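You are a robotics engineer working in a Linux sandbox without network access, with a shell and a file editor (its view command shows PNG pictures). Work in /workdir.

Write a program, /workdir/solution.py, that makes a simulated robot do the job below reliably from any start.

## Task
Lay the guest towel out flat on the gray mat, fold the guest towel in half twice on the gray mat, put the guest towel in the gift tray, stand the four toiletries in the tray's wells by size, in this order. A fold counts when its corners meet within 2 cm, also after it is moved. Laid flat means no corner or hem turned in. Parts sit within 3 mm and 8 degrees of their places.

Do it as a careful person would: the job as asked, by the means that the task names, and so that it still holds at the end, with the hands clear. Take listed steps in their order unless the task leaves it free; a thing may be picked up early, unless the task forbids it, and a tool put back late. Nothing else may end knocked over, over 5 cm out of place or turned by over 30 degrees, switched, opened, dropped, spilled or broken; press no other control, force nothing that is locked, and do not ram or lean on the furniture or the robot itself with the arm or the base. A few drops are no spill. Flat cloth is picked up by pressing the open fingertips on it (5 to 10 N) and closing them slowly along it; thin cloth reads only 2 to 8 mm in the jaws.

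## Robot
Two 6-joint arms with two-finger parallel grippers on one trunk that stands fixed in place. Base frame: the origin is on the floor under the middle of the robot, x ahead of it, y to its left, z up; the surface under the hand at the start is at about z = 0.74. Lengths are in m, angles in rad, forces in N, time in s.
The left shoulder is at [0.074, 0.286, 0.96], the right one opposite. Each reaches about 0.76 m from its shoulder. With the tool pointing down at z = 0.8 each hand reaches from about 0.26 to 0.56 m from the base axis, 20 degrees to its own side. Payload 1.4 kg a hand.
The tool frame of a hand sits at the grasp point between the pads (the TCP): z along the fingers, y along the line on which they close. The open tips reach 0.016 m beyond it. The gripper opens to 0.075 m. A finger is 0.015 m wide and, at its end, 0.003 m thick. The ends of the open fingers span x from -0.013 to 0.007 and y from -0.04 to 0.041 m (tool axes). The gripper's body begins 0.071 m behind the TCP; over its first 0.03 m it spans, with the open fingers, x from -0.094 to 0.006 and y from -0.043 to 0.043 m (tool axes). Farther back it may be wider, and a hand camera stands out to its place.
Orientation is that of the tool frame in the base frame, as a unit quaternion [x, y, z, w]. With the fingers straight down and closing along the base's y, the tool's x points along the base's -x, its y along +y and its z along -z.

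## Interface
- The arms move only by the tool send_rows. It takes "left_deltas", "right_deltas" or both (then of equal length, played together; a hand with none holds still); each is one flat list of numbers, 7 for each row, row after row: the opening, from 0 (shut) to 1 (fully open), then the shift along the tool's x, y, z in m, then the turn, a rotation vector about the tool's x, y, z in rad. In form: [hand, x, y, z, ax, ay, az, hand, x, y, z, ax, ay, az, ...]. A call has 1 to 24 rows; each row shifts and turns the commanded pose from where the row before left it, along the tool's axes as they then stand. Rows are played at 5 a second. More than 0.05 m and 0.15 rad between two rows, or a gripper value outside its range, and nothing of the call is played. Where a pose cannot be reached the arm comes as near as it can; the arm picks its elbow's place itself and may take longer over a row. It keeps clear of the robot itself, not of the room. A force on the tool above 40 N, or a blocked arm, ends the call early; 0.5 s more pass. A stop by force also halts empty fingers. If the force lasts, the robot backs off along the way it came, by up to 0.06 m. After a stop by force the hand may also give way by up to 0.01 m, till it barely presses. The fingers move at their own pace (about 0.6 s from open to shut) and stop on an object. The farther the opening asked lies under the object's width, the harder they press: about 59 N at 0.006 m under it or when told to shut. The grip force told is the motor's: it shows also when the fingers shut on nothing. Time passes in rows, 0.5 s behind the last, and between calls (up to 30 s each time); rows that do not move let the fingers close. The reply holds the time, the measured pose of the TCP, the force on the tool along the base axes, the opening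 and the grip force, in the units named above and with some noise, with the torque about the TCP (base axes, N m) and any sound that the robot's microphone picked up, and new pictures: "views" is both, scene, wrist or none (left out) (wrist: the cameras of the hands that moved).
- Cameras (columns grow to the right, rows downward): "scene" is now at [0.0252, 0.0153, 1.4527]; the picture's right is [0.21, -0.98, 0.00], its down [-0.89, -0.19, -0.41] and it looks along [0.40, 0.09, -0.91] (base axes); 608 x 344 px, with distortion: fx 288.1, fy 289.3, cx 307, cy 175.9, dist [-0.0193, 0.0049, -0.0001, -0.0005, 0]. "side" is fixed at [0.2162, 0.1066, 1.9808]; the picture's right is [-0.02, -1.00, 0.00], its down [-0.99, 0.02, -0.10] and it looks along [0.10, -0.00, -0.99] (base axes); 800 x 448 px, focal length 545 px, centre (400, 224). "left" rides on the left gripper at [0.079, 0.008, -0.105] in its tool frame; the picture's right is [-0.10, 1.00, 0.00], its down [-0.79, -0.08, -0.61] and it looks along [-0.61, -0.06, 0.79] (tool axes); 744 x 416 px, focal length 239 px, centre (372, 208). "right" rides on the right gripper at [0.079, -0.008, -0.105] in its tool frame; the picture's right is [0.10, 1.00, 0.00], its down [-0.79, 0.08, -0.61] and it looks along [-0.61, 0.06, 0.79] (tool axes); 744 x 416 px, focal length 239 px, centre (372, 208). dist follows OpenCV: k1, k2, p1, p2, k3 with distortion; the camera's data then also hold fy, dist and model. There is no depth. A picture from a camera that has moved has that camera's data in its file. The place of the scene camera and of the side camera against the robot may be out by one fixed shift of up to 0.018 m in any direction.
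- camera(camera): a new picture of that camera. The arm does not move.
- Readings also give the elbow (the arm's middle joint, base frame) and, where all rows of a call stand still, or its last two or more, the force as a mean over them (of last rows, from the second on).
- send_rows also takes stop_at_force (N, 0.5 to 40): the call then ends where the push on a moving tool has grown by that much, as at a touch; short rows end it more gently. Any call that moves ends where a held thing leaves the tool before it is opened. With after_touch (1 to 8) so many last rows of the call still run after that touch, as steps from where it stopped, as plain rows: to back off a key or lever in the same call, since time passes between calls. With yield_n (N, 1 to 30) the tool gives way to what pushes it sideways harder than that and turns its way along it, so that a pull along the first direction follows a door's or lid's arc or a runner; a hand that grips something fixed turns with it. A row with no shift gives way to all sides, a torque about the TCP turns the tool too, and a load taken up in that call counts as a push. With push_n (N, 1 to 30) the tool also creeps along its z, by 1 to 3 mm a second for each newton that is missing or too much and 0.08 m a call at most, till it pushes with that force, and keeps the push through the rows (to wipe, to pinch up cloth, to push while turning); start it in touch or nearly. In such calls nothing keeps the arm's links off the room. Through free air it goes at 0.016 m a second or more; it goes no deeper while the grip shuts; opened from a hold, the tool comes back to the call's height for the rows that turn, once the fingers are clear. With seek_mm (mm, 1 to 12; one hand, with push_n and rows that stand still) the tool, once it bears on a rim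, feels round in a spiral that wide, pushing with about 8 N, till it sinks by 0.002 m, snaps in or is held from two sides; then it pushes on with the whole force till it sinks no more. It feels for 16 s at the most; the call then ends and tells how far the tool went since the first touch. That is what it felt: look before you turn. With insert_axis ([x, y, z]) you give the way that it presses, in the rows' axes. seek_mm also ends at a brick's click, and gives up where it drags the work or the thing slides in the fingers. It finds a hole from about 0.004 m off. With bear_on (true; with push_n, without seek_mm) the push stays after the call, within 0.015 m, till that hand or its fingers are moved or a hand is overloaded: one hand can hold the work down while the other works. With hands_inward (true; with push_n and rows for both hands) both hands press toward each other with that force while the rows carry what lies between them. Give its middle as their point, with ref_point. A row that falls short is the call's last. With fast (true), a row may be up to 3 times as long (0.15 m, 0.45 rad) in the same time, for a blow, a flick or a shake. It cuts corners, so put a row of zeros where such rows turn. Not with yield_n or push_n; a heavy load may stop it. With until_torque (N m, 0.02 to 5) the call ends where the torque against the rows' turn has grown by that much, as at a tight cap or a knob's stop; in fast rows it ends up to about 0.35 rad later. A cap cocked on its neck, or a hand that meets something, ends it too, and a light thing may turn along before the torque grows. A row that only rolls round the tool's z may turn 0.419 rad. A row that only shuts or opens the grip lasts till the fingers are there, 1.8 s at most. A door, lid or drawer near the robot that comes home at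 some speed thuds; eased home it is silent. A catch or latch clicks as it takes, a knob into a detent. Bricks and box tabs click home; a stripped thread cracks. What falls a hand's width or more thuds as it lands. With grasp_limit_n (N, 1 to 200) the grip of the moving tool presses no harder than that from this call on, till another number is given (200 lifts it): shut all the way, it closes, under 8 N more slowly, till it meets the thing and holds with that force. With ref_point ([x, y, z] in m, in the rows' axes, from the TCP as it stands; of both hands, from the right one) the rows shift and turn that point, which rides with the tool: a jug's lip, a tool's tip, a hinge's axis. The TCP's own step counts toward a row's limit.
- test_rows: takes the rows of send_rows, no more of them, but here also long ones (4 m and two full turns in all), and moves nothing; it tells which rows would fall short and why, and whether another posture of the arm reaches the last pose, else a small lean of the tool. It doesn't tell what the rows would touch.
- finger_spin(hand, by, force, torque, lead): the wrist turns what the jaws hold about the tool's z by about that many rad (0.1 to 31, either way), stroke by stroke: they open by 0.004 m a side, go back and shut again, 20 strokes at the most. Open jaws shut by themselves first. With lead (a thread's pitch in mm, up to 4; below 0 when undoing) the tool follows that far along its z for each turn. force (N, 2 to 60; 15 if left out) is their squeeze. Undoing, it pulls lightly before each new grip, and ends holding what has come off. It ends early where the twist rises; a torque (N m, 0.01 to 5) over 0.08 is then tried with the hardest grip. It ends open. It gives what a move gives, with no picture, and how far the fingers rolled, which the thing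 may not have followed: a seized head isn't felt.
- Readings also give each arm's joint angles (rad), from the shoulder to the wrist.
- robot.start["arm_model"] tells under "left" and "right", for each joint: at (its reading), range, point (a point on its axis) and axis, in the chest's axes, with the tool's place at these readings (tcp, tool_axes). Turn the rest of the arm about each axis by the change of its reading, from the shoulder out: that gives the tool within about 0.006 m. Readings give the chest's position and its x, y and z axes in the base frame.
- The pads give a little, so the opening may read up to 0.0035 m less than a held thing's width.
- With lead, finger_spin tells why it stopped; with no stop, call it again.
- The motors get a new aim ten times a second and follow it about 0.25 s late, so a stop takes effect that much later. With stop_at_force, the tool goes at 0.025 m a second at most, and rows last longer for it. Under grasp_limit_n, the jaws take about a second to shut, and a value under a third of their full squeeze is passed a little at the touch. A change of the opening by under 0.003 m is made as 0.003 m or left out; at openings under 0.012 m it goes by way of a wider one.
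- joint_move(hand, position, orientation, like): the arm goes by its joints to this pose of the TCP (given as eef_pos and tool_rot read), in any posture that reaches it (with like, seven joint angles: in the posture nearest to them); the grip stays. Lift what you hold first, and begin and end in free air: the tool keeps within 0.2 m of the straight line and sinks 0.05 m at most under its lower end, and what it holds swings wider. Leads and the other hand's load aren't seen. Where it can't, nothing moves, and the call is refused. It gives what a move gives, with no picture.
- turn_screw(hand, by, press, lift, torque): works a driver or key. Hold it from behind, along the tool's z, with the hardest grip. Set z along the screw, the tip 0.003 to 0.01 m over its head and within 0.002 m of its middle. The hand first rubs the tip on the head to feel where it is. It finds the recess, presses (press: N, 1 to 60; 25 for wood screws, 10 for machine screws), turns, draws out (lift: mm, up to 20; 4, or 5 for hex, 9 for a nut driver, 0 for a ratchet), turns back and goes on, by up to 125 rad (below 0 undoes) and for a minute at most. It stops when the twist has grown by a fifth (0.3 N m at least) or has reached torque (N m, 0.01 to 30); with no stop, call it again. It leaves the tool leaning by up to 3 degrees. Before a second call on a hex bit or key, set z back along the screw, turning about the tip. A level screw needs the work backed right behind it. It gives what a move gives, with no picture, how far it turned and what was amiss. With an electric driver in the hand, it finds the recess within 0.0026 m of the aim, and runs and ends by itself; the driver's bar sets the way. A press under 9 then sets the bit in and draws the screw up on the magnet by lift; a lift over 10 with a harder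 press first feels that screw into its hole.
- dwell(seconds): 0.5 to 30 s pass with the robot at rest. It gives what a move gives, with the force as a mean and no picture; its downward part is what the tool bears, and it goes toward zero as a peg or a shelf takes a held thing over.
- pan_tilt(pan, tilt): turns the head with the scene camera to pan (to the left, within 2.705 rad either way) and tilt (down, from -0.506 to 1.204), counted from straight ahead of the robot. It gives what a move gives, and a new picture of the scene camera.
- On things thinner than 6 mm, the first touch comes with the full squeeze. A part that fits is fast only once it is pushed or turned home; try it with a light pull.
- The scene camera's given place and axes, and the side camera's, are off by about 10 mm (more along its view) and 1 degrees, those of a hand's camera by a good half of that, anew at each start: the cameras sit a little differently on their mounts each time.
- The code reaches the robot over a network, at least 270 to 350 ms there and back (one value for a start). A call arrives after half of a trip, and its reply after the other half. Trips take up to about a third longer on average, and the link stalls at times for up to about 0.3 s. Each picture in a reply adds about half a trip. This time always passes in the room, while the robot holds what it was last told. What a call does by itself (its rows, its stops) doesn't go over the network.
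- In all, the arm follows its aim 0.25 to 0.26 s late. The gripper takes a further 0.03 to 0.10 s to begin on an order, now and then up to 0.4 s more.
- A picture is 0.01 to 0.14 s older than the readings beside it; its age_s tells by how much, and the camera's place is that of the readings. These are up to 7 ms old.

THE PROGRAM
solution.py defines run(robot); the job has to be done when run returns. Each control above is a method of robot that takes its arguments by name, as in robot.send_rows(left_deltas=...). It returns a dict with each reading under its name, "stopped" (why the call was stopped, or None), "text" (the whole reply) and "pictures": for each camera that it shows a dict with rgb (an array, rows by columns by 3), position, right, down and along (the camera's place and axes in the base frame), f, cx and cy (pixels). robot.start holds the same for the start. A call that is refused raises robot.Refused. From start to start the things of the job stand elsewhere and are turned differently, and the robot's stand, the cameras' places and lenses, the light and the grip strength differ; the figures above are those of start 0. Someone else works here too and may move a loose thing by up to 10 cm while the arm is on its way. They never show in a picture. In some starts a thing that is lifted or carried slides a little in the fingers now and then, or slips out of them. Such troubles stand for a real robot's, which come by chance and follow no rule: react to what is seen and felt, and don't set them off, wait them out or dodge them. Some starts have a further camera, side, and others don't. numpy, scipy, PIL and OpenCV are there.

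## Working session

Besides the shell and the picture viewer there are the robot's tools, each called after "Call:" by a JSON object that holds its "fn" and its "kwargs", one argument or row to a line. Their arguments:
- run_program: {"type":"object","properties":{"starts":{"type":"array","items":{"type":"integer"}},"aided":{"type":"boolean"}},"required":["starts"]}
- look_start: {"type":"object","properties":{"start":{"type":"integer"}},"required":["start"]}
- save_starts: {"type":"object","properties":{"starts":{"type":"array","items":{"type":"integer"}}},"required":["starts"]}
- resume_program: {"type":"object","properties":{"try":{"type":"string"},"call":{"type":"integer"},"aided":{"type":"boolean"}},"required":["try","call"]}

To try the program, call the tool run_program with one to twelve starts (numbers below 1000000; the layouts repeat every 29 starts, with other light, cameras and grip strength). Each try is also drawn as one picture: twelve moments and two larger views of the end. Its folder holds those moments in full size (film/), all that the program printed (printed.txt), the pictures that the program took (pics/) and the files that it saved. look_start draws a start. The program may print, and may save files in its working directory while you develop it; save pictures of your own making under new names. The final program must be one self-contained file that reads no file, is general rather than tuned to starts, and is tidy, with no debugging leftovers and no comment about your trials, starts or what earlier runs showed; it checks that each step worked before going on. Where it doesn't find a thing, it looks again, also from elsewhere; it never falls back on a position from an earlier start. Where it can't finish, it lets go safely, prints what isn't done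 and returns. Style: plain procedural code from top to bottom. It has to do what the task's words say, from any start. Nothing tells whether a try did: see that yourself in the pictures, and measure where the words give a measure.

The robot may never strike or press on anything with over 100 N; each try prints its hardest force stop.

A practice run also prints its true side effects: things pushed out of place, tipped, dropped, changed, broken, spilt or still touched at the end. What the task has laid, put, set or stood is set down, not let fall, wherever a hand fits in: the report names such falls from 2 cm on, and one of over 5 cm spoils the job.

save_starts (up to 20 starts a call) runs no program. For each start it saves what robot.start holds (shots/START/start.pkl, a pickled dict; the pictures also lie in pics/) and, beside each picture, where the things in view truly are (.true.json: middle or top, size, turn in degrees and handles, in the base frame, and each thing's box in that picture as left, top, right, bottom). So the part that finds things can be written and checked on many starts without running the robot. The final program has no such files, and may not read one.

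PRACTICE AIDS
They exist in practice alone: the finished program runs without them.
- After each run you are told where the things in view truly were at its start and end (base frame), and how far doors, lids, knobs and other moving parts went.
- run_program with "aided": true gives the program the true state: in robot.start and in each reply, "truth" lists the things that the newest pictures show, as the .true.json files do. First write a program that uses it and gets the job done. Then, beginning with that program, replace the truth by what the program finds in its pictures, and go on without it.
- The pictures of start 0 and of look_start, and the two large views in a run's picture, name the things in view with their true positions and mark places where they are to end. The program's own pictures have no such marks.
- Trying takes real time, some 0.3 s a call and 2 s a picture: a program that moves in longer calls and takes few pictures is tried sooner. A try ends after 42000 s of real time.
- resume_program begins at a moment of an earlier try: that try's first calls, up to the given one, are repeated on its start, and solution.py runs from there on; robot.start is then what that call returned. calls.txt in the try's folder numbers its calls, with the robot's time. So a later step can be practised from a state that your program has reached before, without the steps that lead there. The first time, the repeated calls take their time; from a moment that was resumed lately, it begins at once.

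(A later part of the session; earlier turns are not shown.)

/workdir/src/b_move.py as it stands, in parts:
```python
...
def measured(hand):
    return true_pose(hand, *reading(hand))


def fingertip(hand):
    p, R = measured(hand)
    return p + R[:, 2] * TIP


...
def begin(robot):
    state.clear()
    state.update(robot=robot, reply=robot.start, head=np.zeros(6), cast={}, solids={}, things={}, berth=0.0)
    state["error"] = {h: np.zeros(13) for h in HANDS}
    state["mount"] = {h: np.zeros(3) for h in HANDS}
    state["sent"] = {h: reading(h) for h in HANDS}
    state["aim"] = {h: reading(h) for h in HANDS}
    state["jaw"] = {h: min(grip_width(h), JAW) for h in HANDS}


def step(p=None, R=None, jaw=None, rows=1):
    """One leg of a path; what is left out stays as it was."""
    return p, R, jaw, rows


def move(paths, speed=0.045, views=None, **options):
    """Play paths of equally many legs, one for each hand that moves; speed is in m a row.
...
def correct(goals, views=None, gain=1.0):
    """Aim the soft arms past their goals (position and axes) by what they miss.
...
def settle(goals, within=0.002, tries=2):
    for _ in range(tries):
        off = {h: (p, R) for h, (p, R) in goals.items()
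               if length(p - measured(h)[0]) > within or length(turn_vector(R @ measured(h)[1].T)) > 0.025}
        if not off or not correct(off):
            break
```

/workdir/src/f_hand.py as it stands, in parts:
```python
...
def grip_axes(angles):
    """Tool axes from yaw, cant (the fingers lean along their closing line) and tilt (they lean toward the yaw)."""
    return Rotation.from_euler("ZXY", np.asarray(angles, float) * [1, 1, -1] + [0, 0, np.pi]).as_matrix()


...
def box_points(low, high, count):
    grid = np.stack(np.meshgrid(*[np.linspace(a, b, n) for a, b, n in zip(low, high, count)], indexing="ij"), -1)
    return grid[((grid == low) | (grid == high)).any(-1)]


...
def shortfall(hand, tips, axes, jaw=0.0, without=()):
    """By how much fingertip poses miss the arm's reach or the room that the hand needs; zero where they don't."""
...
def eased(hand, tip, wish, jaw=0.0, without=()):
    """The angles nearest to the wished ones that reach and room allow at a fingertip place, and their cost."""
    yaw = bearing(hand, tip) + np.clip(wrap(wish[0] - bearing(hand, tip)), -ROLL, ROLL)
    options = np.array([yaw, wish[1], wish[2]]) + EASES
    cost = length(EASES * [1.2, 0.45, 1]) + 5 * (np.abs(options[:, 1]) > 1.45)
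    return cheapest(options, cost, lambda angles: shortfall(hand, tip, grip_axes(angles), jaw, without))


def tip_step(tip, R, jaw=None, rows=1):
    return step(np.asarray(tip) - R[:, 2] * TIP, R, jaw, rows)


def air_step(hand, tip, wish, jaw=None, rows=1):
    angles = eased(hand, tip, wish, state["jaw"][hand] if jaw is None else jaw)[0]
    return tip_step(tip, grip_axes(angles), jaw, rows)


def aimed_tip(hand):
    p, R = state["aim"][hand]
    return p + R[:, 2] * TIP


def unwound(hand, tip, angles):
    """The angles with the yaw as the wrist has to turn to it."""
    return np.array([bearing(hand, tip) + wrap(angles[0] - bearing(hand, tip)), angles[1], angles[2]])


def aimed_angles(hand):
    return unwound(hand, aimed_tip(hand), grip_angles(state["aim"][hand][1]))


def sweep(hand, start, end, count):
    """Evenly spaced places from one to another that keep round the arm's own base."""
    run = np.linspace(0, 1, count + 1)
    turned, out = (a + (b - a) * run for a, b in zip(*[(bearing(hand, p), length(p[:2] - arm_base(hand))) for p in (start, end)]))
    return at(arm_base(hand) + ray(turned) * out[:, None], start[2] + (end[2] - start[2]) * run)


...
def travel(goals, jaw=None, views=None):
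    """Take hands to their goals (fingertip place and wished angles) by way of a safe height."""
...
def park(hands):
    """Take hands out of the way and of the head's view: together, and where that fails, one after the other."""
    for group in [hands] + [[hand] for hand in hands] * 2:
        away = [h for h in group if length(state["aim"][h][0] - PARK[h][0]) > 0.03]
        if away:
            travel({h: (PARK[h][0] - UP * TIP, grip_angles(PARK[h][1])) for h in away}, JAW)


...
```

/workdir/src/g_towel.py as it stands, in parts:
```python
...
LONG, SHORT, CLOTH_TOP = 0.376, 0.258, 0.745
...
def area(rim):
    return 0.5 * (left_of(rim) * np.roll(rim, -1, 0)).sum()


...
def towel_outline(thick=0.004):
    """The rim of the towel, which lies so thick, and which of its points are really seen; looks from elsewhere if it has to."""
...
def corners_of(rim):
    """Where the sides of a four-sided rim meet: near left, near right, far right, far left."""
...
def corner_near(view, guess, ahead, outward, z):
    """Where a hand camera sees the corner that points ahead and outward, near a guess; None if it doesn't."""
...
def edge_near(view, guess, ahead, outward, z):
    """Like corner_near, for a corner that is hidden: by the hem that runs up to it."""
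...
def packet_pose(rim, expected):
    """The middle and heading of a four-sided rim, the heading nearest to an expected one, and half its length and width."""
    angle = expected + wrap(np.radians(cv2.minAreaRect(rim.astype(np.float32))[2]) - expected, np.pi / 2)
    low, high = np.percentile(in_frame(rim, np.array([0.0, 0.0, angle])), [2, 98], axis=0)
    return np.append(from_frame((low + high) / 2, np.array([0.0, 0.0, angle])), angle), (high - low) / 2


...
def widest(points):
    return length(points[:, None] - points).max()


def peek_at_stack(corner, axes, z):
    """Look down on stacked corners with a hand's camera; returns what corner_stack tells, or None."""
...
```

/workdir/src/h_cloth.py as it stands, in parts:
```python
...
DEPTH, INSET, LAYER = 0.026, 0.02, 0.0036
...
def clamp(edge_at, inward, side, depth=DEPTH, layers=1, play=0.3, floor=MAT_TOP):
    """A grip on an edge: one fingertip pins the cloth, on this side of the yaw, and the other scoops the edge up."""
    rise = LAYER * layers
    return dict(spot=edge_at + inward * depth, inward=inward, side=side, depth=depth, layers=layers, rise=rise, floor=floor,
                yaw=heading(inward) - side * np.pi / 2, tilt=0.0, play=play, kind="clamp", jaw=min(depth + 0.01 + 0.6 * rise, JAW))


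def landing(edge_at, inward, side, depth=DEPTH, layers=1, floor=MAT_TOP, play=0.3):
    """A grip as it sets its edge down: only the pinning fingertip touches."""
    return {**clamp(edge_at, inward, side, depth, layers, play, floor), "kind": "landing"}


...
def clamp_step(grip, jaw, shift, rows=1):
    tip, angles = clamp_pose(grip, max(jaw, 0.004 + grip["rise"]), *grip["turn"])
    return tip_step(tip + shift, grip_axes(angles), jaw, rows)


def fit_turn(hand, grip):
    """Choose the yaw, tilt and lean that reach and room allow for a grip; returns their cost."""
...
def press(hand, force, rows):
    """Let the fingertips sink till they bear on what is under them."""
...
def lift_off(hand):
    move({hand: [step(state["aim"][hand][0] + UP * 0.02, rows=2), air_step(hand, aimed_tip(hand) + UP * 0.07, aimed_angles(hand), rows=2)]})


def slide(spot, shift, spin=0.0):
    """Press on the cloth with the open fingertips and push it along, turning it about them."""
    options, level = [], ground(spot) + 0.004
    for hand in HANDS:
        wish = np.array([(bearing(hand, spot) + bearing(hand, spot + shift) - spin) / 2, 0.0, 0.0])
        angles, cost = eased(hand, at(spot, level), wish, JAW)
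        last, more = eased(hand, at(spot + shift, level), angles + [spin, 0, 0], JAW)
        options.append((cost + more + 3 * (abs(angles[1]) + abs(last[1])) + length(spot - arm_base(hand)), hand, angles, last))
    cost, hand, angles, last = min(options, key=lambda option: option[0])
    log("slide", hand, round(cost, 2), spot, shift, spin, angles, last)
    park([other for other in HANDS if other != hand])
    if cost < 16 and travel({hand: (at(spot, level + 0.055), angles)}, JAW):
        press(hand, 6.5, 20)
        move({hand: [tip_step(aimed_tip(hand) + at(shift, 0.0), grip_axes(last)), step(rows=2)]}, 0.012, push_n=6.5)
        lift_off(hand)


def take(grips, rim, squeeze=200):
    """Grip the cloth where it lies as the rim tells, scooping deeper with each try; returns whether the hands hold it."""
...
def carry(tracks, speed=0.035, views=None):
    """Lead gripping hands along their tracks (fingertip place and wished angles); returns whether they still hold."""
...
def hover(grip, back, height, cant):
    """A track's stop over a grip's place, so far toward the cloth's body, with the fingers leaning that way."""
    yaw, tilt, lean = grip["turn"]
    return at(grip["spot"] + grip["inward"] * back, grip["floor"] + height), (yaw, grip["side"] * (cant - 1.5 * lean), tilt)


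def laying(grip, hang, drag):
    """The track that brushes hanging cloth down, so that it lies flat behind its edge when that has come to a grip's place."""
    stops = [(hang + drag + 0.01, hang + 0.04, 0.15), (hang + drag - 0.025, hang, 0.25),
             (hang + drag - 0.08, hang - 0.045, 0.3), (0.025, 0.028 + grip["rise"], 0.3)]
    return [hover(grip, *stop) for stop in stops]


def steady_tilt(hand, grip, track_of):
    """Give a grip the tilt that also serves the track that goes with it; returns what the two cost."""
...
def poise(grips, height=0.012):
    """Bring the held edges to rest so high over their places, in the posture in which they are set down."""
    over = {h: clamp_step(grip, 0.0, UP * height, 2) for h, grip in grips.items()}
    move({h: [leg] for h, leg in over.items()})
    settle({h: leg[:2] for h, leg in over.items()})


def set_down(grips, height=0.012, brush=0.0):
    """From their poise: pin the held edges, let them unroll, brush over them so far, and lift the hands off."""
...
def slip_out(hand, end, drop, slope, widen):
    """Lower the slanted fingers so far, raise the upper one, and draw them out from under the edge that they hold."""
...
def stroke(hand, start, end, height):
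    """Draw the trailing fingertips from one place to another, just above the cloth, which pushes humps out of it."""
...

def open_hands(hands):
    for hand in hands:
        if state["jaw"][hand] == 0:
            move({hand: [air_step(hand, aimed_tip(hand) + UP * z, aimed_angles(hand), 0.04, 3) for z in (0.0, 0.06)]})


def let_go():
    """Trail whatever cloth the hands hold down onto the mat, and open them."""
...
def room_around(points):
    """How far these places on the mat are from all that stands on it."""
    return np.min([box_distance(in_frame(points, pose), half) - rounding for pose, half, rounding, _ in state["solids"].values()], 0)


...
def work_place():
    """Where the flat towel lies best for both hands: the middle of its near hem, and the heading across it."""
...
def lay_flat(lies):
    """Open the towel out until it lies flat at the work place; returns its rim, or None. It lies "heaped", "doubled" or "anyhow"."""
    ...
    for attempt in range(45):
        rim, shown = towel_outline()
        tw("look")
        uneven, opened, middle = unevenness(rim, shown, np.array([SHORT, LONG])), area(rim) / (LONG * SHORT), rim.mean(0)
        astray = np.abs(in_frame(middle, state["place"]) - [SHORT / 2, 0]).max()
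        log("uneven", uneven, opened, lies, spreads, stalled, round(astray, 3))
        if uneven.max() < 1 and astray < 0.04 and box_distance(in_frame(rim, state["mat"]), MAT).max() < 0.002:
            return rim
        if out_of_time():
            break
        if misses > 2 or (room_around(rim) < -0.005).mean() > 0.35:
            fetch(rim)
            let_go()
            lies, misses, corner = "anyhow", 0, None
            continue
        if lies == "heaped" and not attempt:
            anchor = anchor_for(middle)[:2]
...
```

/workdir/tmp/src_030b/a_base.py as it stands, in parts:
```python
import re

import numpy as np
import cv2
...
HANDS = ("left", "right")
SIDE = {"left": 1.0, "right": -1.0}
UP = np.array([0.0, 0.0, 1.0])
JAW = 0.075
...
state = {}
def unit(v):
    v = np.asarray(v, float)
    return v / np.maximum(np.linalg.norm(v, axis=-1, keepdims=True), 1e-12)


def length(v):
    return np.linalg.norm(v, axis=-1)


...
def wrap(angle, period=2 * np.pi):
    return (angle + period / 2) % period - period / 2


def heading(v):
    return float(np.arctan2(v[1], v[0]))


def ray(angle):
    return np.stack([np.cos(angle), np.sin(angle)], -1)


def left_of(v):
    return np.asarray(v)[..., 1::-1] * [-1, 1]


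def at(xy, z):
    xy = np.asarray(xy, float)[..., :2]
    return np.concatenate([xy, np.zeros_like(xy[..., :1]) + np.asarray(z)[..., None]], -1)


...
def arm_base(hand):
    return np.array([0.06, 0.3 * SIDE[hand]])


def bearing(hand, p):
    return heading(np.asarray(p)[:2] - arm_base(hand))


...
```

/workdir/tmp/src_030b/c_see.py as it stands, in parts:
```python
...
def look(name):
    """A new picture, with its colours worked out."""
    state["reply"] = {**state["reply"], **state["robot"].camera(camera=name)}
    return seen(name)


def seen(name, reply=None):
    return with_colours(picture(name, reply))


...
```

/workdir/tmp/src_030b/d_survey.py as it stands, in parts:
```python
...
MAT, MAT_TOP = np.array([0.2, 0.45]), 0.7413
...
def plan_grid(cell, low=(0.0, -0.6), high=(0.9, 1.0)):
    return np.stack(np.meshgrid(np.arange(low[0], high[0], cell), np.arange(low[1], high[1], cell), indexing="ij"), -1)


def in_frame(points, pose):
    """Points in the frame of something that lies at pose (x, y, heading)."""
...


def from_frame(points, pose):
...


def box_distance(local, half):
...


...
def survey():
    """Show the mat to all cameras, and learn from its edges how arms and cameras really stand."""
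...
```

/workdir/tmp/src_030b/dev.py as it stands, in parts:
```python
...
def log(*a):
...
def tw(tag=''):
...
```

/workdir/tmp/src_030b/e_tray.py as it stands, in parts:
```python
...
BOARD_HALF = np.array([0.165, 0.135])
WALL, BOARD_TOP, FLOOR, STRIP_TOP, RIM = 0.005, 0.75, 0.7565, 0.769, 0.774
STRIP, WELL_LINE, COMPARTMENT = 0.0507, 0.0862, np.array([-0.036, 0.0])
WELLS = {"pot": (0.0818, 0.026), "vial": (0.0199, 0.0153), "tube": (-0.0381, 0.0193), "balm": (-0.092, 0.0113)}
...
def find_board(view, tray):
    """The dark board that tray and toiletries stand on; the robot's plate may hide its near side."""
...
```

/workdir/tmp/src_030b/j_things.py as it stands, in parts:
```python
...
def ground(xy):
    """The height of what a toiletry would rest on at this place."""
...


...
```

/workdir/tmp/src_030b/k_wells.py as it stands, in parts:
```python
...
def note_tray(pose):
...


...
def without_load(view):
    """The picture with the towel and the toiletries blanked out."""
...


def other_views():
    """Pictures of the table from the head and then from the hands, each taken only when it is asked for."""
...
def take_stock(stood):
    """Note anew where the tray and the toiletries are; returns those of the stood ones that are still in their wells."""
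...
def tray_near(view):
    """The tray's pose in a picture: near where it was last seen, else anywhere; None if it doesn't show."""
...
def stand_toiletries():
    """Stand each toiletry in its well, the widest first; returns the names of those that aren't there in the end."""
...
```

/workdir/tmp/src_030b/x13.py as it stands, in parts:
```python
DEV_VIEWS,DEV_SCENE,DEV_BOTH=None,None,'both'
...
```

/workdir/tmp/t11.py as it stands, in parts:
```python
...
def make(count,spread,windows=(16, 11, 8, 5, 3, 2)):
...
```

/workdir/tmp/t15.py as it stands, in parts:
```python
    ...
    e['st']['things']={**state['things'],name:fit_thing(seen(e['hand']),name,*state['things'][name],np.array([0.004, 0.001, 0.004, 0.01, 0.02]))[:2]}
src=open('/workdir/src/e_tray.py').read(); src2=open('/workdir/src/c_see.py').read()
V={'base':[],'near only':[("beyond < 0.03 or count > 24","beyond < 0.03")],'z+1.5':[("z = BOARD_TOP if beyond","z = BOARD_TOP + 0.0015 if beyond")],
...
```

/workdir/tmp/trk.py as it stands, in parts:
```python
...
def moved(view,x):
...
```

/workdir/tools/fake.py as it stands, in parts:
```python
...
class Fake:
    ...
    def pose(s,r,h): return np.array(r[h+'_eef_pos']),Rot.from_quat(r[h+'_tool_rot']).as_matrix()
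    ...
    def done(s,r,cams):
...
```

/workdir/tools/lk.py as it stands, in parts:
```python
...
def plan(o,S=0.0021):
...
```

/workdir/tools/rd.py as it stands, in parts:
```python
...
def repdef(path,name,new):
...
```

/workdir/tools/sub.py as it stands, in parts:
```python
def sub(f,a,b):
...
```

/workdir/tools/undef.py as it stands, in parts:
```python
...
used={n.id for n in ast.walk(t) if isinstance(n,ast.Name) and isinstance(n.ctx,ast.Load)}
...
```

```bash
cd /workdir && cat > src/i_fold.py <<'EOF'


# ---------------------------------------------------------------- folding

POISE, MEET = 0.028, 0.0195
STRIP_HALF, PACKET_HALF = np.array([0.185, 0.062]), np.array([0.101, 0.07])


def turned_over(grip, corner, outward, inset, flap):
    """The grip as it lays its edge, turned over, on a corner that lies below; so much cloth unrolls from the fingers."""
    end = landing(corner - outward * inset, -grip["inward"], -grip["side"], flap, grip["layers"], MAT_TOP + LAYER * grip["layers"])
    return {**end, "corner": corner, "outward": outward, "tilt": grip["tilt"], "jaw": grip["jaw"] + 0.015}


def follow_edge(hand, end):
    """Shift an edge's place with the hem below it, as the slanted hand's camera has just seen that."""
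    corner = edge_near(seen(hand), end["corner"], -end["inward"], end["outward"], MAT_TOP + 0.003)
    log("edge", end["corner"], corner, fingertip(hand))
    tw("hover")
    if corner is not None:
        end.update(spot=end["spot"] + corner - end["corner"], corner=corner)


def follow_corner(hand, end, limit):
    """Shift an edge's place with the corner below it, as the hand's camera has just seen that."""
    level = end["floor"] + 0.5 * (end["floor"] - MAT_TOP) - 0.002
    corner = corner_near(seen(hand), end["corner"], -end["inward"], end["outward"], level)
    log("far", hand, end["corner"], corner, (fingertip(hand)[:2] - (end["corner"] if corner is None else corner)) @ end["inward"], fingertip(hand)[2] - MAT_TOP)
    if corner is not None and length(corner - end["corner"]) < limit:
        end.update(spot=end["spot"] + corner - end["corner"], corner=corner)


def follow_hem(ends, hands, limit, gap):
    """Let these hands follow their corners, and keep the two places a gap apart, so that the held hem isn't stretched."""
    for hand in hands:
        follow_corner(hand, ends[hand], limit)
    apart = ends["left"]["spot"] - ends["right"]["spot"]
    log("gap", length(apart) - gap)
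    for hand, end in ends.items():
        end["spot"] = end["spot"] - SIDE[hand] * unit(apart) * (length(apart) - gap) / 2
    tw("hover")


def lay_on(ends, gap):
    """Line the held hem up with the corners below while the layers still slide on each other, then set it straight down."""
    follow_hem(ends, HANDS, 0.05, gap)
    for hand, end in ends.items():
        fit_turn(hand, end)
    for stop in ((0.034, 0.042, 0.3), (0.006, 0.058, 0.1)):
        if not carry({h: [hover(end, *stop)] * 3 for h, end in ends.items()}, 0.015, "wrist"):
            return False
        follow_hem(ends, HANDS, 0.018, gap)
    move({h: [clamp_step(end, 0.0, UP * POISE, 3)] for h, end in ends.items()})
    for k in range(3):
        goals = {h: clamp_step(end, 0.0, UP * POISE)[:2] for h, end in ends.items()}
        off = {h: goal for h, goal in goals.items() if not k or length(goal[0] - measured(h)[0]) > 0.003}
        if not off or not correct(off, "wrist"):
            break
        follow_hem(ends, off, 0.018, gap)
    set_down(ends, POISE, 0.035)
    return True


def first_fold(rim):
    """Lift the near hem, which draws the far one within reach, and lay it on that."""
    near_left, near_right, _, _ = corners_of(rim)
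    along = unit(near_left - near_right)
    ahead, grips, ends = -left_of(along), {}, {}

    def track_of(grip):
        return [hover(grip, *stop) for stop in ((0.0, 0.03, 0.3), (-0.02, 0.15, 0.2), (0.0, 0.11, 0.0), (0.04, 0.075, -0.3))]
    for hand, corner in (("right", near_right), ("left", near_left)):
        grips[hand] = clamp(corner - SIDE[hand] * along * INSET, ahead, -1, play=0.15)
        steady_tilt(hand, grips[hand], track_of)
    if not take(grips, rim):
        return False
    gap = length(fingertip("left") - fingertip("right")) - V["slack"]
    if not carry({h: track_of(grip) + track_of(grip)[-1:] for h, grip in grips.items()}, 0.025, "wrist"):
        return False
    for hand, grip in grips.items():
        outward = SIDE[hand] * along
        ends[hand] = turned_over(grip, grip["spot"] + ahead * 0.135 + outward * INSET, outward, INSET + SIDE[hand] * V["glide"], V["flap1"][hand])
    return lay_on(ends, gap)


def slant_for(hand, end, height, slope, most, jaw):
    """The largest cant with which a hand can set an edge down and slip out from under it."""
    cants = np.arange(most, 0.25, -0.05)
    tip, (yaw, _, tilt) = hover(end, 0.0, height, 0.0)
    axes = grip_axes(np.column_stack([np.full(len(cants), yaw), end["side"] * cants, np.full(len(cants), tilt)]))
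    lack = sum(shortfall(hand, tip + at(-end["inward"], slope) * out, axes, jaw) for out in (0.0, 0.5 * end["depth"], end["depth"] + 0.025))
    return cants[lack.argmin()]


def second_fold(rim):
    """Lay the strip's left end on its right one. The fingers roll over with it, so that its two layers stay together."""
    near_moves, _, stays, moves = corners_of(rim)
    along = unit(stays - moves)
    grip = clamp(moves + unit(near_moves - moves) * 0.027, along, -1, 0.05, 2, play=0.15)
    radius, high = (length(stays - moves) - 0.09) / 2, LONG / 2 - 0.045

    def track_of(grip):
        arc = ((0.7, 0.4), (1.1, 0.2), (1.5, 0.0), (1.85, -0.2), (2.15, -0.35))
        return [hover(grip, 0.012, 0.035, 0.5)] + [hover(grip, radius * (1 - np.cos(a)), high * np.sin(a), cant) for a, cant in arc]
    log("fold2", steady_tilt("left", grip, track_of))
    track = track_of(grip)
    if not take({"left": grip}, rim, V["squeeze"]) or not carry({"left": track + track[-1:]}, 0.025, "wrist"):
        return False
    end = turned_over(grip, stays, left_of(along), 0.024 - V["across2"], 0.04 + V["short2"])
    follow_corner("left", end, 0.08)
    end["turn"] = grip["turn"] * [1, 1, 0]
    cant = slant_for("left", end, 0.016, 0.15, 0.95, 0.026)
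    if not carry({"left": [hover(end, 0.025, 0.075, 0.45)] * 2}, 0.015, "wrist"):
        return False
    follow_corner("left", end, 0.03)
    if not carry({"left": [hover(end, 0.004, 0.045, cant)] * 2}, 0.015, "wrist"):
        return False
    follow_edge("left", end)
    cant = slant_for("left", end, 0.016, 0.15, cant, 0.026)
    move({"left": [air_step("left", *hover(end, 0.0, 0.027, cant), rows=3)]})
    for k in range(3):
        goal = air_step("left", *hover(end, 0.0, 0.027, cant))[:2]
        if k and length(goal[0] - measured("left")[0]) < 0.003 or not correct({"left": goal}, "wrist"):
            break
        follow_edge("left", end)
    tw("held2")
    slip_out("left", end, 0.011, 0.15, 0.012)
    return True


def open_second(rim, pose, half):
    """Turn the folded towel's upper half back, so that it lies as a strip again."""
    inward = -ray(pose[2])
    grip = {**clamp(from_frame(half - [0, 0.027], pose), inward, 1, 0.045, 1, 0.15, MAT_TOP + 3 * LAYER), "rise": V["rise4"]}
    end = landing(from_frame(half - [LONG + 0.015, 0.027], pose), -inward, -1, 0.035, 2)

    def track_of(grip):
        return [hover(grip, *stop) for stop in ((0.01, 0.03, 0.5), (0.05, 0.09, 0.3), (0.14, 0.125, 0.0), (0.23, 0.09, -0.3))]
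    steady_tilt("left", grip, track_of)
    fit_turn("left", end)
    if not take({"left": grip}, rim, 12) or not carry({"left": track_of(grip) + [hover(end, 0.0, 0.04, 0.3)]}, 0.025):
        return False
    poise({"left": end})
    set_down({"left": end}, 0.012, 0.03)
    return True


# ---------------------------------------------------------------- carrying the folded towel

def packet_grip(make, pose, half, side, floor):
    """A grip on the folded towel's open end; its frame's x runs to that end, and the corners lie to the left."""
    grip = make(from_frame(half - [0, V["inset3"]], pose), -ray(pose[2]), side, V["depth3"], 4, play=0.1, floor=floor)
    if floor > MAT_TOP:
        grip["jaw"] = grip["depth"] + 0.008
    return {**grip, "pose": pose, "hang": 2 * half[0] - grip["depth"] - 0.01, "cant": V["cant3"], "force": V["force3"]}


def laying_packet(end):
    """The track that brushes the hanging packet down, and slants the fingers so that they can slip out."""
    hang, cant = end["hang"], end["cant"]
    return laying(end, hang, V["drag3"])[:2] + [hover(end, hang + V["drag3"] - 0.08, hang - 0.05, 0.7 * cant), hover(end, 0.0, 0.03, cant)]


def strain(hand, grip):
    """What a grip on all layers costs a hand: it holds them best upright, within easy reach."""
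    out = grip["spot"] - arm_base(hand)
    return fit_turn(hand, grip) + 3 * abs(grip["turn"][1]) + 3 * max(length(out) - 0.42, 0) + 0.1 * abs(wrap(grip["yaw"] - heading(out)))


def landing_strain(hand, end):
    """Choose the hand's angles for laying the packet down, and tell what they cost."""
    cost = strain(hand, end)
    if cost < 10:
        end["turn"][2] = 0.0
        end["cant"] = slant_for(hand, end, 0.022, 0.45, end["cant"], 0.036)
        cost += 6 * max(0.7 - end["cant"], 0) + max(eased(hand, tip, wish, 0.008)[1] for tip, wish in laying_packet(end))
    return cost


def landings(half, goals, floor):
    """For each hand and each side of its jaws, the cheapest way to lay the packet down at one of the goals."""
    found = []
    for hand in HANDS:
        for side in (1, -1):
            ends = [packet_grip(landing, goal, half, side, floor) for goal in goals]
            costs = [landing_strain(hand, end) for end in ends]
            found.append((min(costs), hand, ends[np.argmin(costs)]))
    log("landings", [(round(float(c), 2), h, e["side"], round(float(e["cant"]), 2), round(float(e["pose"][2]), 2)) for c, h, e in found])
    return sorted(found, key=lambda option: option[0])


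def plan_carry(pose, half, options):
    """The cheapest way from a pose to one of the landings: its cost, the hand, and the two grips."""
    plans = []
    for cost, hand, end in options:
        grip = packet_grip(clamp, pose, half, end["side"], ground(pose[:2]))
        plans.append((cost + strain(hand, grip), hand, grip, end))
    return min(plans, key=lambda plan: plan[0])


def tray_poses(half):
    """The two ways in which the folded towel can lie in the tray's compartment, with the spare length at its open end."""
    lies = state["tray"][2] + np.array([0.5, -0.5]) * np.pi
    return [np.append(from_frame(COMPARTMENT, state["tray"]) - ray(lie) * np.clip(0.107 - half[0], 0, 0.015), lie) for lie in lies]


def handy_poses(pose, half, hand, side):
    """Poses on the mat near this one at which a hand grips the folded towel easily, the best first."""
    options = []
    for turned in -np.array([0.5, 0.65, 0.8, 0.95]) * np.pi:
        for spot in plan_grid(0.04, (0.09, -0.14), (0.18, 0.15)).reshape(-1, 2):
            goal = np.append(from_frame(spot, state["place"]), state["place"][2] + turned)
            corners = from_frame(box_points([*-half, 0], [*half, 0], (5, 5, 1))[:, :2], goal)
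            if room_around(corners).min() > 0.035 and box_distance(in_frame(corners, state["mat"]), MAT).max() < -0.01:
                grip = packet_grip(clamp, goal, half, side, MAT_TOP)
                stretch = max(length(grip["spot"] - arm_base(h)) for h in (hand, "left"))
                options.append((3 * max(stretch - 0.4, 0.33 - stretch, 0) + 0.1 * abs(wrap(goal[2] - pose[2])) + 0.5 * length(goal[:2] - pose[:2]), goal, grip))
    found = [(cost + strain(hand, grip), goal) for cost, goal, grip in sorted(options, key=lambda option: option[0])[:12]]
    log("handy", [(round(float(c), 2), g) for c, g in found[:2]])
    return [goal for _, goal in sorted(found, key=lambda option: option[0])]


def follow_tray(end):
    """Shift a landing in the tray with the tray, if the head's picture shows that it has been moved."""
    before, tray = state["tray"], tray_near(without_load(look("scene")))
    log("tray now", None if tray is None else tray - before)
    if tray is not None and 0.015 < length(tray[:2] - before[:2]) < 0.13 and abs(wrap(tray[2] - before[2])) < 0.5:
        note_tray(tray)
        turned = wrap(tray[2] - before[2])
        end.update(spot=from_frame(in_frame(end["spot"], before), tray), inward=ray(heading(end["inward"]) + turned), turn=end["turn"] + [turned, 0, 0])


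def carry_packet(rim, hand, grip, end):
    """Hang the folded towel up by all its layers at its open end, and lay it down as the end grip tells."""
    log("carry", hand, grip["side"], grip["turn"], end["turn"], end["cant"], end["pose"])
    if not take({hand: grip}, rim, V["squeeze3"]):
        return False
    tw("nipped")
    hang, (top, wish) = end["hang"], laying_packet(end)[0]
    passed = np.linspace(grip["spot"] + grip["inward"] * 0.8 * hang, top[:2], 20)
    under = [solid[3] for solid in state["solids"].values() if box_distance(in_frame(passed, solid[0]), solid[1]).min() < 0.13]
    high = max(max(under + [MAT_TOP]) + hang + 0.04, top[2])
    stops = (0.005, 0.04, 0.6), (0.25 * hang, 0.7 * hang, 0.4), (0.7 * hang, hang + 0.02, 0.2), (0.8 * hang, high - grip["floor"], 0.0)
    if not carry({hand: [hover(grip, *stop) for stop in stops]}, 0.03):
        return False
    first, places = aimed_angles(hand), sweep(hand, aimed_tip(hand), at(top, high), 4)
    if not carry({hand: [(place, first + (unwound(hand, top, wish) - first) * k / 4) for k, place in enumerate(places)]}, 0.04):
        return False
    if end["floor"] > MAT_TOP:
        follow_tray(end)
    track = laying_packet(end)
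    if not carry({hand: track[:1] * 4}, 0.03, DEV_BOTH):
        return False
    tw("over4")
    if not carry({hand: track}, 0.022):
        return False
    settle({hand: air_step(hand, *track[-1])[:2]}, 0.004, 1)
    slip_out(hand, end, 0.013, 0.45, V["widen3"])
    state["open"] = heading(-end["inward"])
    return True
EOF
sed -n 1,56p src/c_see.py; sed -n 79,84p src/j_things.py; sed -n 126,139p src/j_things.py; cat tools/fake.py | head -80
```

```text
# ---------------------------------------------------------------- cameras

LIGHT, WARM, TRAY = range(3)
FINGER = np.array([[0.007, 0, 0.016], [-0.007, 0, 0.016], [0.007, 0.003, 0.016], [-0.007, 0.003, 0.016],
                   [0.003, 0.009, -0.007], [0.014, 0, -0.066], [0.01, 0.024, -0.066],
                   [-0.06, 0, -0.058], [-0.05, 0.024, -0.066]])
NEAR_TIP = np.array([0.007, 0.0, 0.015])


def picture(name, reply=None):
    """A picture with its camera's data, as the robot tells them."""
    reply = reply or state["reply"]
    shown = reply["pictures"][name]
    view = dict(name=name, rgb=shown["rgb"], dist=shown.get("dist"),
                f=np.array([shown["f"], shown.get("fy", shown["f"])]), c=np.array([shown["cx"], shown["cy"]]) - 0.5)
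    p, R = np.array(shown["position"], float), np.column_stack([shown["right"], shown["down"], shown["along"]])
    if name in HANDS:
        tool_p, tool_R = view["reading"] = reading(name, reply)
        view.update(lines=joint_lines(name, tool_p, tool_R), jaw=reply[name + "_grip_width"])
        p, R = tool_R.T @ (p - tool_p), tool_R.T @ R
    view["told"] = p, R
    return placed(view)


def placed(view, error=None):
    """The picture with its camera put where it really is."""
    name, (p, R) = view["name"], view["told"]
    if name not in HANDS:
        error = state["head"] if error is None else error
        return {**view, "p": p + error[3:], "R": turn(error[:3]) @ R}
    error = state["error"][name] if error is None else error
    tool_p, tool_R = true_pose(name, *view["reading"], error, view["lines"])
    askew = turn(error[10:])
    p = NEAR_TIP + askew @ (p + state["mount"][name] - NEAR_TIP)
    return {**view, "p": tool_p + tool_R @ p, "R": tool_R @ askew @ R, "tool": (tool_p, tool_R)}


def nudged(view, change):
    """The picture with its camera, and its hand, turned about the camera and shifted."""
    askew = turn(change[:3])
    moved = {**view, "p": view["p"] + change[3:], "R": askew @ view["R"]}
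    if "tool" in view:
        moved["tool"] = moved["p"] + askew @ (view["tool"][0] - view["p"]), askew @ view["tool"][1]
    return moved


def look(name):
    """A new picture, with its colours worked out."""
    state["reply"] = {**state["reply"], **state["robot"].camera(camera=name)}
    return seen(name)


def seen(name, reply=None):
    return with_colours(picture(name, reply))

def ground(xy):
    """The height of what a toiletry would rest on at this place."""
    return max([MAT_TOP] + [top for name, (pose, half, _, top) in state["solids"].items()
                            if name not in TOILETRIES and box_distance(in_frame(xy, pose), half) < 0])


def note_thing(name, foot, axes):
    """Keep a toiletry's pose, and the room that it takes."""
    radius, height = TOILETRIES[name][::4]
    axis = axes[:, 2]
    middle, flat = foot + axis * height / 2, length(axis[:2])
    state["things"][name] = foot, axes
    state["solids"][name] = (np.append(middle[:2], heading(axis)), np.array([height / 2 * flat, 0.0]), radius,
                             middle[2] + height / 2 * abs(axis[2]) + radius * flat)


def without_things(view, names):
    """The picture with these toiletries blanked out."""
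    parts = [part for name in names for part in thing_pixels(view, name, *state["things"][name])]
    return {**view, "hidden": view["hidden"] | grown(np.any(parts, 0), 2)} if parts else view
# offline smoke test: flat-shaded pictures, perfect arms, towel follows a script
import sys,pickle,numpy as np,os,json,importlib.util,cv2,copy,time
sys.path.insert(0,'/workdir/tools')
import viz
from scipy.spatial.transform import Rotation as Rot
class Fake:
    class Refused(Exception): pass
    def __init__(s,n,mod):
        s.start=pickle.load(open(f'/workdir/shots/{n%29}/start.pkl','rb')); s.m=mod; s.T=viz.truth(n)
        s.start['truth']=list(s.T.values()); s.r=dict(s.start); s.k=0; s.mount={}; s.releases=0; s.held=False; s.shut=False
        for h in('left','right'):
            p,R=s.pose(s.start,h); q=s.start['pictures'][h]; s.mount[h]=R.T@(np.array(q['position'])-p),R.T@np.column_stack([q['right'],q['down'],q['along']])
        s.head=dict(s.start['pictures']['scene']); s.mat=np.array(s.T['gray mat_top']['top'][:2])
    def pose(s,r,h): return np.array(r[h+'_eef_pos']),Rot.from_quat(r[h+'_tool_rot']).as_matrix()
    def towel(s):
        k=s.releases-1; m=s.m; f=lambda P:m.from_frame(np.array(P),m.state['place'])
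        if k<0:
            e=pickle.load(open('/workdir/tmp/rims.pkl','rb'))[0]; o=s.mat-[0.371,0.19]; return e[4][:,:2]+o,e[2][::3]+o
        if k==0: P=f([[0.06,0.15],[0.06,-0.18],[0.3,-0.06],[0.31,0.15]]); return P[[3,0,1,2]],P
        if k==1 and s.held and s.r['left_eef_pos'][2]>0.79 and s.r['right_eef_pos'][2]>0.79 and s.r['left_grip_width']<0.01 and s.r['right_grip_width']<0.01: P=f([[0.02,0.188],[0.02,-0.188],[0.155,-0.188],[0.155,0.188]])
        elif k==1: P=f([[0,0.188],[0,-0.188],[0.258,-0.188],[0.258,0.188]])
        elif k==2: P=f([[0.02,0.188],[0.02,-0.188],[0.15,-0.188],[0.15,0.188]])-[0,m.V['way']*0.0*(s.held and s.shut)]
        elif m.state.get('expect') is not None: P=m.from_frame(np.array([[.098,.068],[-.098,.068],[-.098,-.068],[.098,-.068]]),m.state['expect'])
        else: P=f((np.array([[0.025,0.188],[0.025,0.005],[0.155,0.005],[0.155,0.188]])-[0,0.0])*[1,m.V['way']])[::m.V['way']]
        return P,P
    def render(s,name,r):
        q=dict(s.head if name=='scene' else s.start['pictures'][name])
        if name!='scene':
            p,R=s.pose(r,name); cp,cR=s.mount[name]; A=R@cR; q.update(position=p+R@cp,right=A[:,0],down=A[:,1],along=A[:,2])
        q={k:(np.array(v) if isinstance(v,list) else v) for k,v in q.items()}
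        if q.get('dist') is None: q.pop('dist',None)
        im=np.zeros_like(q['rgb']); im[:]=(200,155,105)
        def poly(P,col):
            P=np.concatenate([np.linspace(a,b,20) for a,b in zip(P,np.roll(P,-1,0))]); uv=viz.proj(q,P)-0.5; uv=np.clip(uv[np.isfinite(uv).all(1)],-9000,9000)
            if len(uv)>2: cv2.fillPoly(im,[np.round(uv*16).astype(np.int32)],col,cv2.LINE_AA,4)
        poly(viz.rect(s.mat,[0.4,0.9],0,0.7413)[::30],(150,150,150))
        b=s.T['black prep board']; poly(viz.rect(b['centre'],b['size'],b['yaw'],0.75)[::30],(70,70,72))
        b=s.T['gift tray']; poly(viz.rect(b['centre'],b['size'],b['yaw'],0.774)[::30],(105,80,70))
        P=s.towel()[1]; poly(np.c_[P,np.full(len(P),0.745 if s.releases<4 else s.m.ground(P.mean(0))+0.015)],(160,135,200))
        if name!='scene':
            for side in(1,-1):
                uv=viz.proj(q,p+s.m.finger_points(r[name+'_grip_width']+0.002,side)@R.T)-0.5; cv2.fillConvexPoly(im,cv2.convexHull(np.round(uv).astype(np.int32)),(35,35,35))
        q['rgb']=im; return q
    def done(s,r,cams):
        r['pictures']={c:s.render(c,r) for c in cams}; t=copy.deepcopy(s.start['truth'])
        for x in t:
            if x['name']=='guest towel': x['own_corners']=np.c_[s.towel()[0],np.full(4,0.743)].tolist(); x['lies_open']=1.0 if s.releases==2 else 0.4
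        r['truth']=t; s.r=r; return r
    def pan_tilt(s,pan,tilt):
        a=np.array([np.cos(pan)*np.cos(tilt),np.sin(pan)*np.cos(tilt),-np.sin(tilt)]); r=np.array([np.sin(pan),-np.cos(pan),0])
        s.head.update(along=a,right=r,down=np.cross(a,r)); return s.done(dict(s.r),['scene'])
    def camera(s,camera): return s.done(dict(s.r),[camera])
    def send_rows(s,**k):
        r=dict(s.r); lim=3 if k.get('fast') else 1; s.k+=1; hs=[h for h in('left','right') if h+'_deltas' in k]; r['stopped']=None; r['text']=''
        for h in hs:
            p,R=s.pose(r,h)
            rows=np.array(k[h+'_deltas']).reshape(-1,7); assert 1<=len(rows)<=24
            bad=9;room=9
            for row in rows:
                assert np.linalg.norm(row[1:4])<=0.05*lim+1e-9 and np.linalg.norm(row[4:])<=0.15*lim+1e-9
                p=p+R@row[1:4];R=R@Rot.from_rotvec(row[4:]).as_matrix()
                bad=min(bad,s.m.reach_margin(h,p,R)); room=min(room,s.m.clearance(p+s.m.hand_points(h,row[0]*0.075)@R.T).min())
            if bad<0 or room<-0.009: print('  call',s.k,h,'margin',round(float(bad),3),'room',round(float(room),3),p.round(3),s.m.joint_angles(h,p,R)[0].round(1))
            if 'push_n' in k: p=p+R[:,2]*(0.7445-p[2]-0.016*R[2,2])/R[2,2]; s.held=True; r[h+'_ft_force']=[0,0,10]
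            r[h+'_eef_pos']=p.tolist();r[h+'_tool_rot']=Rot.from_matrix(R).as_quat().tolist();r[h+'_grip_width']=max(0.005,row[0]*0.075)
        if s.held and 'push_n' not in k and row[0]>0.1 and all(r[h+'_grip_width']>0.01 for h in('left','right')) and s.shut: s.held=False; s.releases+=1
        s.shut=any(r[h+'_grip_width']<0.01 for h in('left','right'))
        r['time_s']+=len(rows)*0.2+0.9
        return s.done(r,{'wrist':hs,'scene':['scene'],'both':hs+['scene']}.get(k.get('views'),[]))
for n in map(int,sys.argv[1:]):
    d=f'/workdir/tmp/fake_start{n}'; os.system(f'rm -rf {d}; mkdir -p {d}/pics'); os.chdir(d); t0=time.time()
    sp=importlib.util.spec_from_file_location('sol','/workdir/solution.py');m=importlib.util.module_from_spec(sp);sp.loader.exec_module(m)
    f=Fake(n,m); m.run(f); print(n,'ok sim',round(f.r['time_s']),'calls',f.k,'real',round(time.time()-t0)); sys.stdout.flush(); os.system('grep -E "${PAT:-MISS}" log.txt | grep -v TOWEL | grep -v "^  #" | head -20')
```

```bash
cd /workdir && cat > tmp/ed31.py <<'EOF'
import sys; sys.path.insert(0,'/workdir/tools')
from sub import sub
from rd import repdef
f='/workdir/src/i_fold.py'
repdef(f,'slant_for','''def slant_for(hand, end, height, slope, most, jaw):
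    """The largest cant with which a hand can set an edge down and slip out from under it, and what it then lacks in reach or room."""
    cants = np.arange(most, 0.25, -0.05)
    tip, (yaw, _, tilt) = hover(end, 0.0, height, 0.0)
    axes = grip_axes(np.column_stack([np.full(len(cants), yaw), end["side"] * cants, np.full(len(cants), tilt)]))
    lack = sum(shortfall(hand, tip + at(-end["inward"], slope) * out, axes, jaw) for out in (0.0, 0.5 * end["depth"], end["depth"] + 0.025))
    return cants[lack.argmin()], lack.min()
''')
sub(f,'0.15, 0.95, 0.026)\n','0.15, 0.95, 0.026)[0]\n')
sub(f,'0.15, cant, 0.026)\n','0.15, cant, 0.026)[0]\n')
repdef(f,'landing_strain','''def landing_strain(hand, end):
    """Choose the hand's tilt and cant for laying the packet down, and tell what they cost."""
    options = []
    for tilt in (0.0, 0.12, -0.12, 0.25, -0.25):
        cant, lack = slant_for(hand, {**end, "turn": (end["yaw"], tilt, 0.0)}, 0.02, 0.45, end["cant"], 0.036)
        options.append((4 * abs(tilt) + 6 * max(0.7 - cant, 0) + 10 * (lack > 0) + lack, tilt, cant))
    cost, tilt, cant = min(options)
    end.update(turn=np.array([end["yaw"], tilt, 0.0]), cant=cant)
    if cost < 12:
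        cost += max(eased(hand, tip, wish, 0.008)[1] for tip, wish in laying_packet(end))
    return cost + 2 * max(length(end["spot"] - arm_base(hand)) - 0.42, 0)
''')
f='/workdir/src/h_cloth.py'
sub(f,'''def open_hands(hands):''','''def feel(spots, closing, level):
    """The heights at which shut fingertips, which close along a heading, come to bear at these places; none if they are out of reach."""
    options = []
    for hand in HANDS:
        angles, cost = eased(hand, at(spots[0], level), (bearing(hand, spots[0]) + wrap(closing + np.pi / 2 - bearing(hand, spots[0]), np.pi), 0.0, 0.0))
        options.append((cost + length(spots[0] - arm_base(hand)), hand, angles))
    cost, hand, angles = min(options, key=lambda option: option[0])
    park([other for other in HANDS if other != hand])
    heights = []
    if cost < 10 and travel({hand: (at(spots[0], level + 0.04), angles)}, 0.0):
        for spot in spots:
            over = tip_step(at(spot, level + 0.017), grip_axes(angles), rows=2)
            move({hand: [over, step()]})
            settle({hand: over[:2]}, 0.002, 1)
            press(hand, 6.5, 14)
            heights.append(fingertip(hand)[2])
            log("felt", hand, fingertip(hand), spot, angles, state["reply"][hand + "_ft_force"])
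            move({hand: [tip_step(at(aimed_tip(hand), level + 0.025), grip_axes(angles), rows=2)]})
        move({hand: [step(state["aim"][hand][0] + UP * 0.03, jaw=0.03, rows=2)]})
    return heights


def open_hands(hands):''')
sub(f,'if out_of_time():','if spent() > 1:')
f='/workdir/src/b_move.py'
sub(f,'berth=0.0)','berth=0.0, began=time.monotonic())')
sub(f,'def step(p=None','''def spent():
    """The share of its time that the job has used."""
    return max(state["reply"]["time_s"] / V["limit"], (time.monotonic() - state["began"]) / 36000)


def step(p=None''')
sub('/workdir/src/a_base.py','import re\n','import re\nimport time\n')
EOF
python3 tmp/ed31.py
cat > src/l_main.py <<'EOF'


# ---------------------------------------------------------------- the job

def look_around():
    """Learn how the robot stands, and where mat, tray, board and toiletries are; returns whether the mat and the tray showed."""
    if not any(survey() and state["tray"] is not None for _ in range(3)):
        return False
    note_tray(state["tray"])
    for view in other_views():
        board = find_board(view, state["tray"])
        if board is not None:
            state["solids"]["board"] = board, BOARD_HALF, 0.0, BOARD_TOP
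            break
    return True


def folded_outline(size, facing, thick):
    """The folded towel's rim, pose and half size, and whether it is a rectangle of about this size."""
    rim, _ = towel_outline(thick)
    pose, half = packet_pose(rim, facing)
    log("packet", pose, half, round(area(rim) / (4 * half.prod()), 2))
    return rim, pose, half, np.abs(half - size).max() < 0.016 and area(rim) > 3.3 * half.prod()


def stack_span(stack):
    """How far apart the corners that a look has shown lie; a top layer that isn't smooth may hide more."""
    return np.inf if stack is None or stack[1] < 0.8 else widest(stack[0])


def packet_stack(pose, half):
    return peek_at_stack(from_frame(half, pose), ray(pose[2] + np.array([0, np.pi / 2])), ground(pose[:2]) + 0.018)


def fold_once(lies):
    """Lay the towel flat and fold it in half. Like the steps that follow, this returns how the towel then lies."""
    take_stock(set())
    state["place"] = work_place()
    rim = lay_flat(lies)
    log("FLAT" if rim is not None else "NOT FLAT"); dev_variant(1)
    return "halved" if rim is not None and first_fold(rim) else "anyhow"


def fold_again():
    """Push the strip to where the left hand folds it best, check its corners, and fold it a second time."""
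    place = state["place"]
    for pushed in (False, True):
        rim, _, _, regular = folded_outline(STRIP_HALF, place[2] - np.pi / 2, 0.008)
        dev_strip()
        if not regular:
            return "doubled"
        near_left, near_right, far_right, far_left = corners = corners_of(rim)
        spare = MAT[1] - 0.012 - in_frame(corners, state["mat"])[:, 1].max()
        leftward = np.clip(max(0.2 - far_right[1], 0.06 - room_around(corners).min()), 0, 0.12)
        shift = from_frame([np.clip(-in_frame(near_left, place)[0], -0.04, 0.03), min(leftward, spare)], place) - place[:2]
        if pushed or length(shift) < 0.025:
            break
        slide((near_left + far_left) / 2 + unit(far_right - far_left) * 0.06, shift)
    along = unit(far_right - far_left)
    for near, far, outward in ((near_right, far_right, along), (near_left, far_left, -along)) if spent() < 0.75 else ():
        stack = peek_at_stack(far, np.array([left_of(along), outward]), MAT_TOP + 0.009)
        log("STRIP", round(length(far - near), 4), round(stack_span(stack), 4))
        if length(far - near) > V["width1"] or stack is not None and stack_span(stack) > V["meet1"]:
            return "doubled"
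    state["open"] = heading(along); dev_variant(2)
    park(["right"])
    return "folded" if second_fold(rim) else "halved"


def check_fold():
    """See whether the corners meet on the mat; a top layer that falls short is first stroked out."""
    for stroked in (False, True):
        _, pose, half, regular = folded_outline(PACKET_HALF, state["open"], 0.016)
        tw("after stroke" if stroked else "fold2")
        if not regular:
            return "halved"
        stack = packet_stack(pose, half)
        log("FOLD", round(stack_span(stack), 4), stack)
        if stack_span(stack) < V["meet2"] or spent() > 0.75:
            return "ready"
        if stroked or stack_span(stack) > 0.04 or stack[0][0, 0] > stack[0][:, 0].max() - 0.012:
            break
        stroke("left", from_frame(half - [0.12, 0.028], pose), from_frame(half - [-0.005, 0.028], pose), 0.027)
    return "askew"


def put_in_tray():
    """Carry the folded towel into the tray; where it lies awkwardly for that, it is first pushed and turned on the mat."""
    take_stock(set()); dev_variant(3)
    for pushed in (False, True):
        rim, pose, half, regular = folded_outline(PACKET_HALF, state["open"], 0.016)
        if not regular:
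            return "anyhow"
        if pushed: tw("after slide")
        options = landings(half, tray_poses(half), FLOOR)
        cost, hand, grip, end = plan_carry(pose, half, options)
        log("plan", round(cost, 2), round(options[0][0], 2))
        goals = [] if pushed or cost < options[0][0] + 1 else handy_poses(pose, half, options[0][1], options[0][2]["side"])
        if not goals:
            break
        if slide(pose[:2], goals[0][:2] - pose[:2], wrap(goals[0][2] - pose[2])):
            state["open"] = goals[0][2]; state["expect"] = goals[0]
    state["expect"] = end["pose"]
    return "in the tray" if cost < 16 and carry_packet(rim, hand, grip, end) else "folded"


def check_in_tray():
    """See whether the towel lies within the tray's compartment with its corners together; if they aren't, take it out again."""
    for pushed in (False, True):
        rim, pose, half, regular = folded_outline(PACKET_HALF, state["open"], 0.016)
        tw("after nudge" if pushed else "after tray")
        if not regular or ground(pose[:2]) < FLOOR:
            return "anyhow"
        local = in_frame(rim, state["tray"]) - COMPARTMENT
        low, high = np.percentile(local, [2, 98], axis=0)
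        log("lies", in_frame(pose, state["expect"]), wrap(pose[2] - state["expect"][2]), low + COMPARTMENT_HALF, COMPARTMENT_HALF - high)
        out = np.maximum(high, -low) > COMPARTMENT_HALF + 0.004
        if pushed or not out.any():
            break
        slide(pose[:2], from_frame(-out.astype(float) * (low + high) / 2, state["tray"]) - state["tray"][:2])
    stack = packet_stack(pose, half)
    log("TRAY", round(stack_span(stack), 4), stack)
    dev_feel(stack, pose, half)
    if stack_span(stack) < V["meet3"]:
        return "done"
    if spent() > 0.75:
        return "uneven"
    home = np.append(from_frame([0.085, max(0.29 - state["place"][1], -0.07)], state["place"]), state["place"][2] - np.pi / 2)
    cost, hand, grip, end = plan_carry(pose, half, landings(half, [home, *handy_poses(home, half, "right", 1)[:1]], MAT_TOP))
    state["expect"] = end["pose"]
    return "anyhow" if cost > 16 else "askew" if carry_packet(rim, hand, grip, end) else "in the tray"


def unfold():
    """Undo a second fold that hasn't worked."""
    place = state["place"]
    home = np.append(from_frame([0.085, max(0.29 - place[1], -0.07)], place), place[2] - np.pi / 2)
    for pushed in (False, True):
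        rim, pose, half, regular = folded_outline(PACKET_HALF, state["open"], 0.016)
        if not pushed: tw("before unfold")
        if not regular:
            return "anyhow"
        if pushed or length(pose[:2] - home[:2]) < 0.06 and abs(wrap(pose[2] - home[2])) < 0.25:
            break
        if slide(pose[:2], home[:2] - pose[:2], wrap(home[2] - pose[2])):
            state["open"] = home[2]; state["expect"] = home
    dev_variant(4)
    return "halved" if open_second(rim, pose, half) else "askew"


def fold_towel():
    """Work the towel from step to step, going back where one hasn't worked; returns how it lies in the end."""
    steps = {"halved": fold_again, "folded": check_fold, "ready": put_in_tray, "in the tray": check_in_tray, "askew": unfold}
    lies, passed = "heaped", []
    while lies not in ("done", "uneven") and spent() < 1:
        if dev_stop(lies): break
        if lies in steps and passed.count(lies) < 3:
            passed.append(lies)
            lies = steps[lies]()
        else:
            lies, passed = fold_once({"halved": "doubled"}.get(lies, lies)), []
        log("STATE", lies)
        let_go()
    return lies


def do_job():
    """Do the steps in their order; returns what isn't done."""
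    if not look_around():
        return "the mat or the tray wasn't found, so nothing is done"
    state["berth"] = 0.015
    lies = fold_towel()
    if lies not in ("done", "uneven"):
        return "the towel isn't folded and in the tray, and the toiletries aren't in their wells"
    state["berth"], state["solids"]["towel"] = 0.0, None
    note_tray(state["tray"])
    undone = [f"the {name} isn't in its well" for name in stand_toiletries()]
    return ", ".join(["the folded towel's corners don't meet"] * (lies == "uneven") + undone)


def run(robot):
    begin(robot)
    try:
        undone = do_job()
    except (robot.Refused, LookupError) as trouble:
        undone = f"the job was given up ({trouble})"
    let_go()
    park(HANDS)
    print("Not done: " + undone if undone else "Done.")
EOF
python3 - <<'EOF'
import sys; sys.path.insert(0,'/workdir/tools')
from sub import sub
sub('/workdir/src/e_tray.py','STRIP, WELL_LINE, COMPARTMENT = 0.0507, 0.0862, np.array([-0.036, 0.0])','STRIP, WELL_LINE = 0.0507, 0.0862\nCOMPARTMENT, COMPARTMENT_HALF = np.array([-0.036, 0.0]), np.array([0.086, 0.115])')
f='/workdir/src/h_cloth.py'
sub(f,'''push it along, turning it about them."""''','''push it along, turning it about them; returns whether they got there."""''')
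sub(f,'''    if cost < 16 and travel({hand: (at(spot, level + 0.055), angles)}, JAW):
        press(hand, 6.5, 20)
        move({hand: [tip_step(aimed_tip(hand) + at(shift, 0.0), grip_axes(last)), step(rows=2)]}, 0.012, push_n=6.5)
        lift_off(hand)
''','''    if cost > 16 or not travel({hand: (at(spot, level + 0.055), angles)}, JAW):
        return False
    press(hand, 6.5, 20)
    there = move({hand: [tip_step(aimed_tip(hand) + at(shift, 0.0), grip_axes(last)), step(rows=2)]}, 0.012, push_n=6.5)
    lift_off(hand)
    return there
''')
EOF
cat tools/undef.py | head -30; cat tools/build.sh
```

```text
import ast,builtins
src=open('/workdir/solution.py').read(); t=ast.parse(src)
defined=set(dir(builtins)); funcs=set()
for n in ast.walk(t):
    if isinstance(n,(ast.FunctionDef,ast.ClassDef)): defined.add(n.name); funcs.add(n.name)
    if isinstance(n,ast.Name) and isinstance(n.ctx,ast.Store): defined.add(n.id); n.id.isupper() and funcs.add(n.id)
    if isinstance(n,ast.arg): defined.add(n.arg)
    if isinstance(n,(ast.Import,ast.ImportFrom)):
        for a in n.names: defined.add((a.asname or a.name).split('.')[0])
used={n.id for n in ast.walk(t) if isinstance(n,ast.Name) and isinstance(n.ctx,ast.Load)}
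print('undefined',used-defined,'unused',funcs-used)
#!/bin/bash
cd /workdir; cat $(for n in "$@"; do echo src/$n.py; done) > solution.py; python -m py_compile solution.py && wc -l solution.py
```

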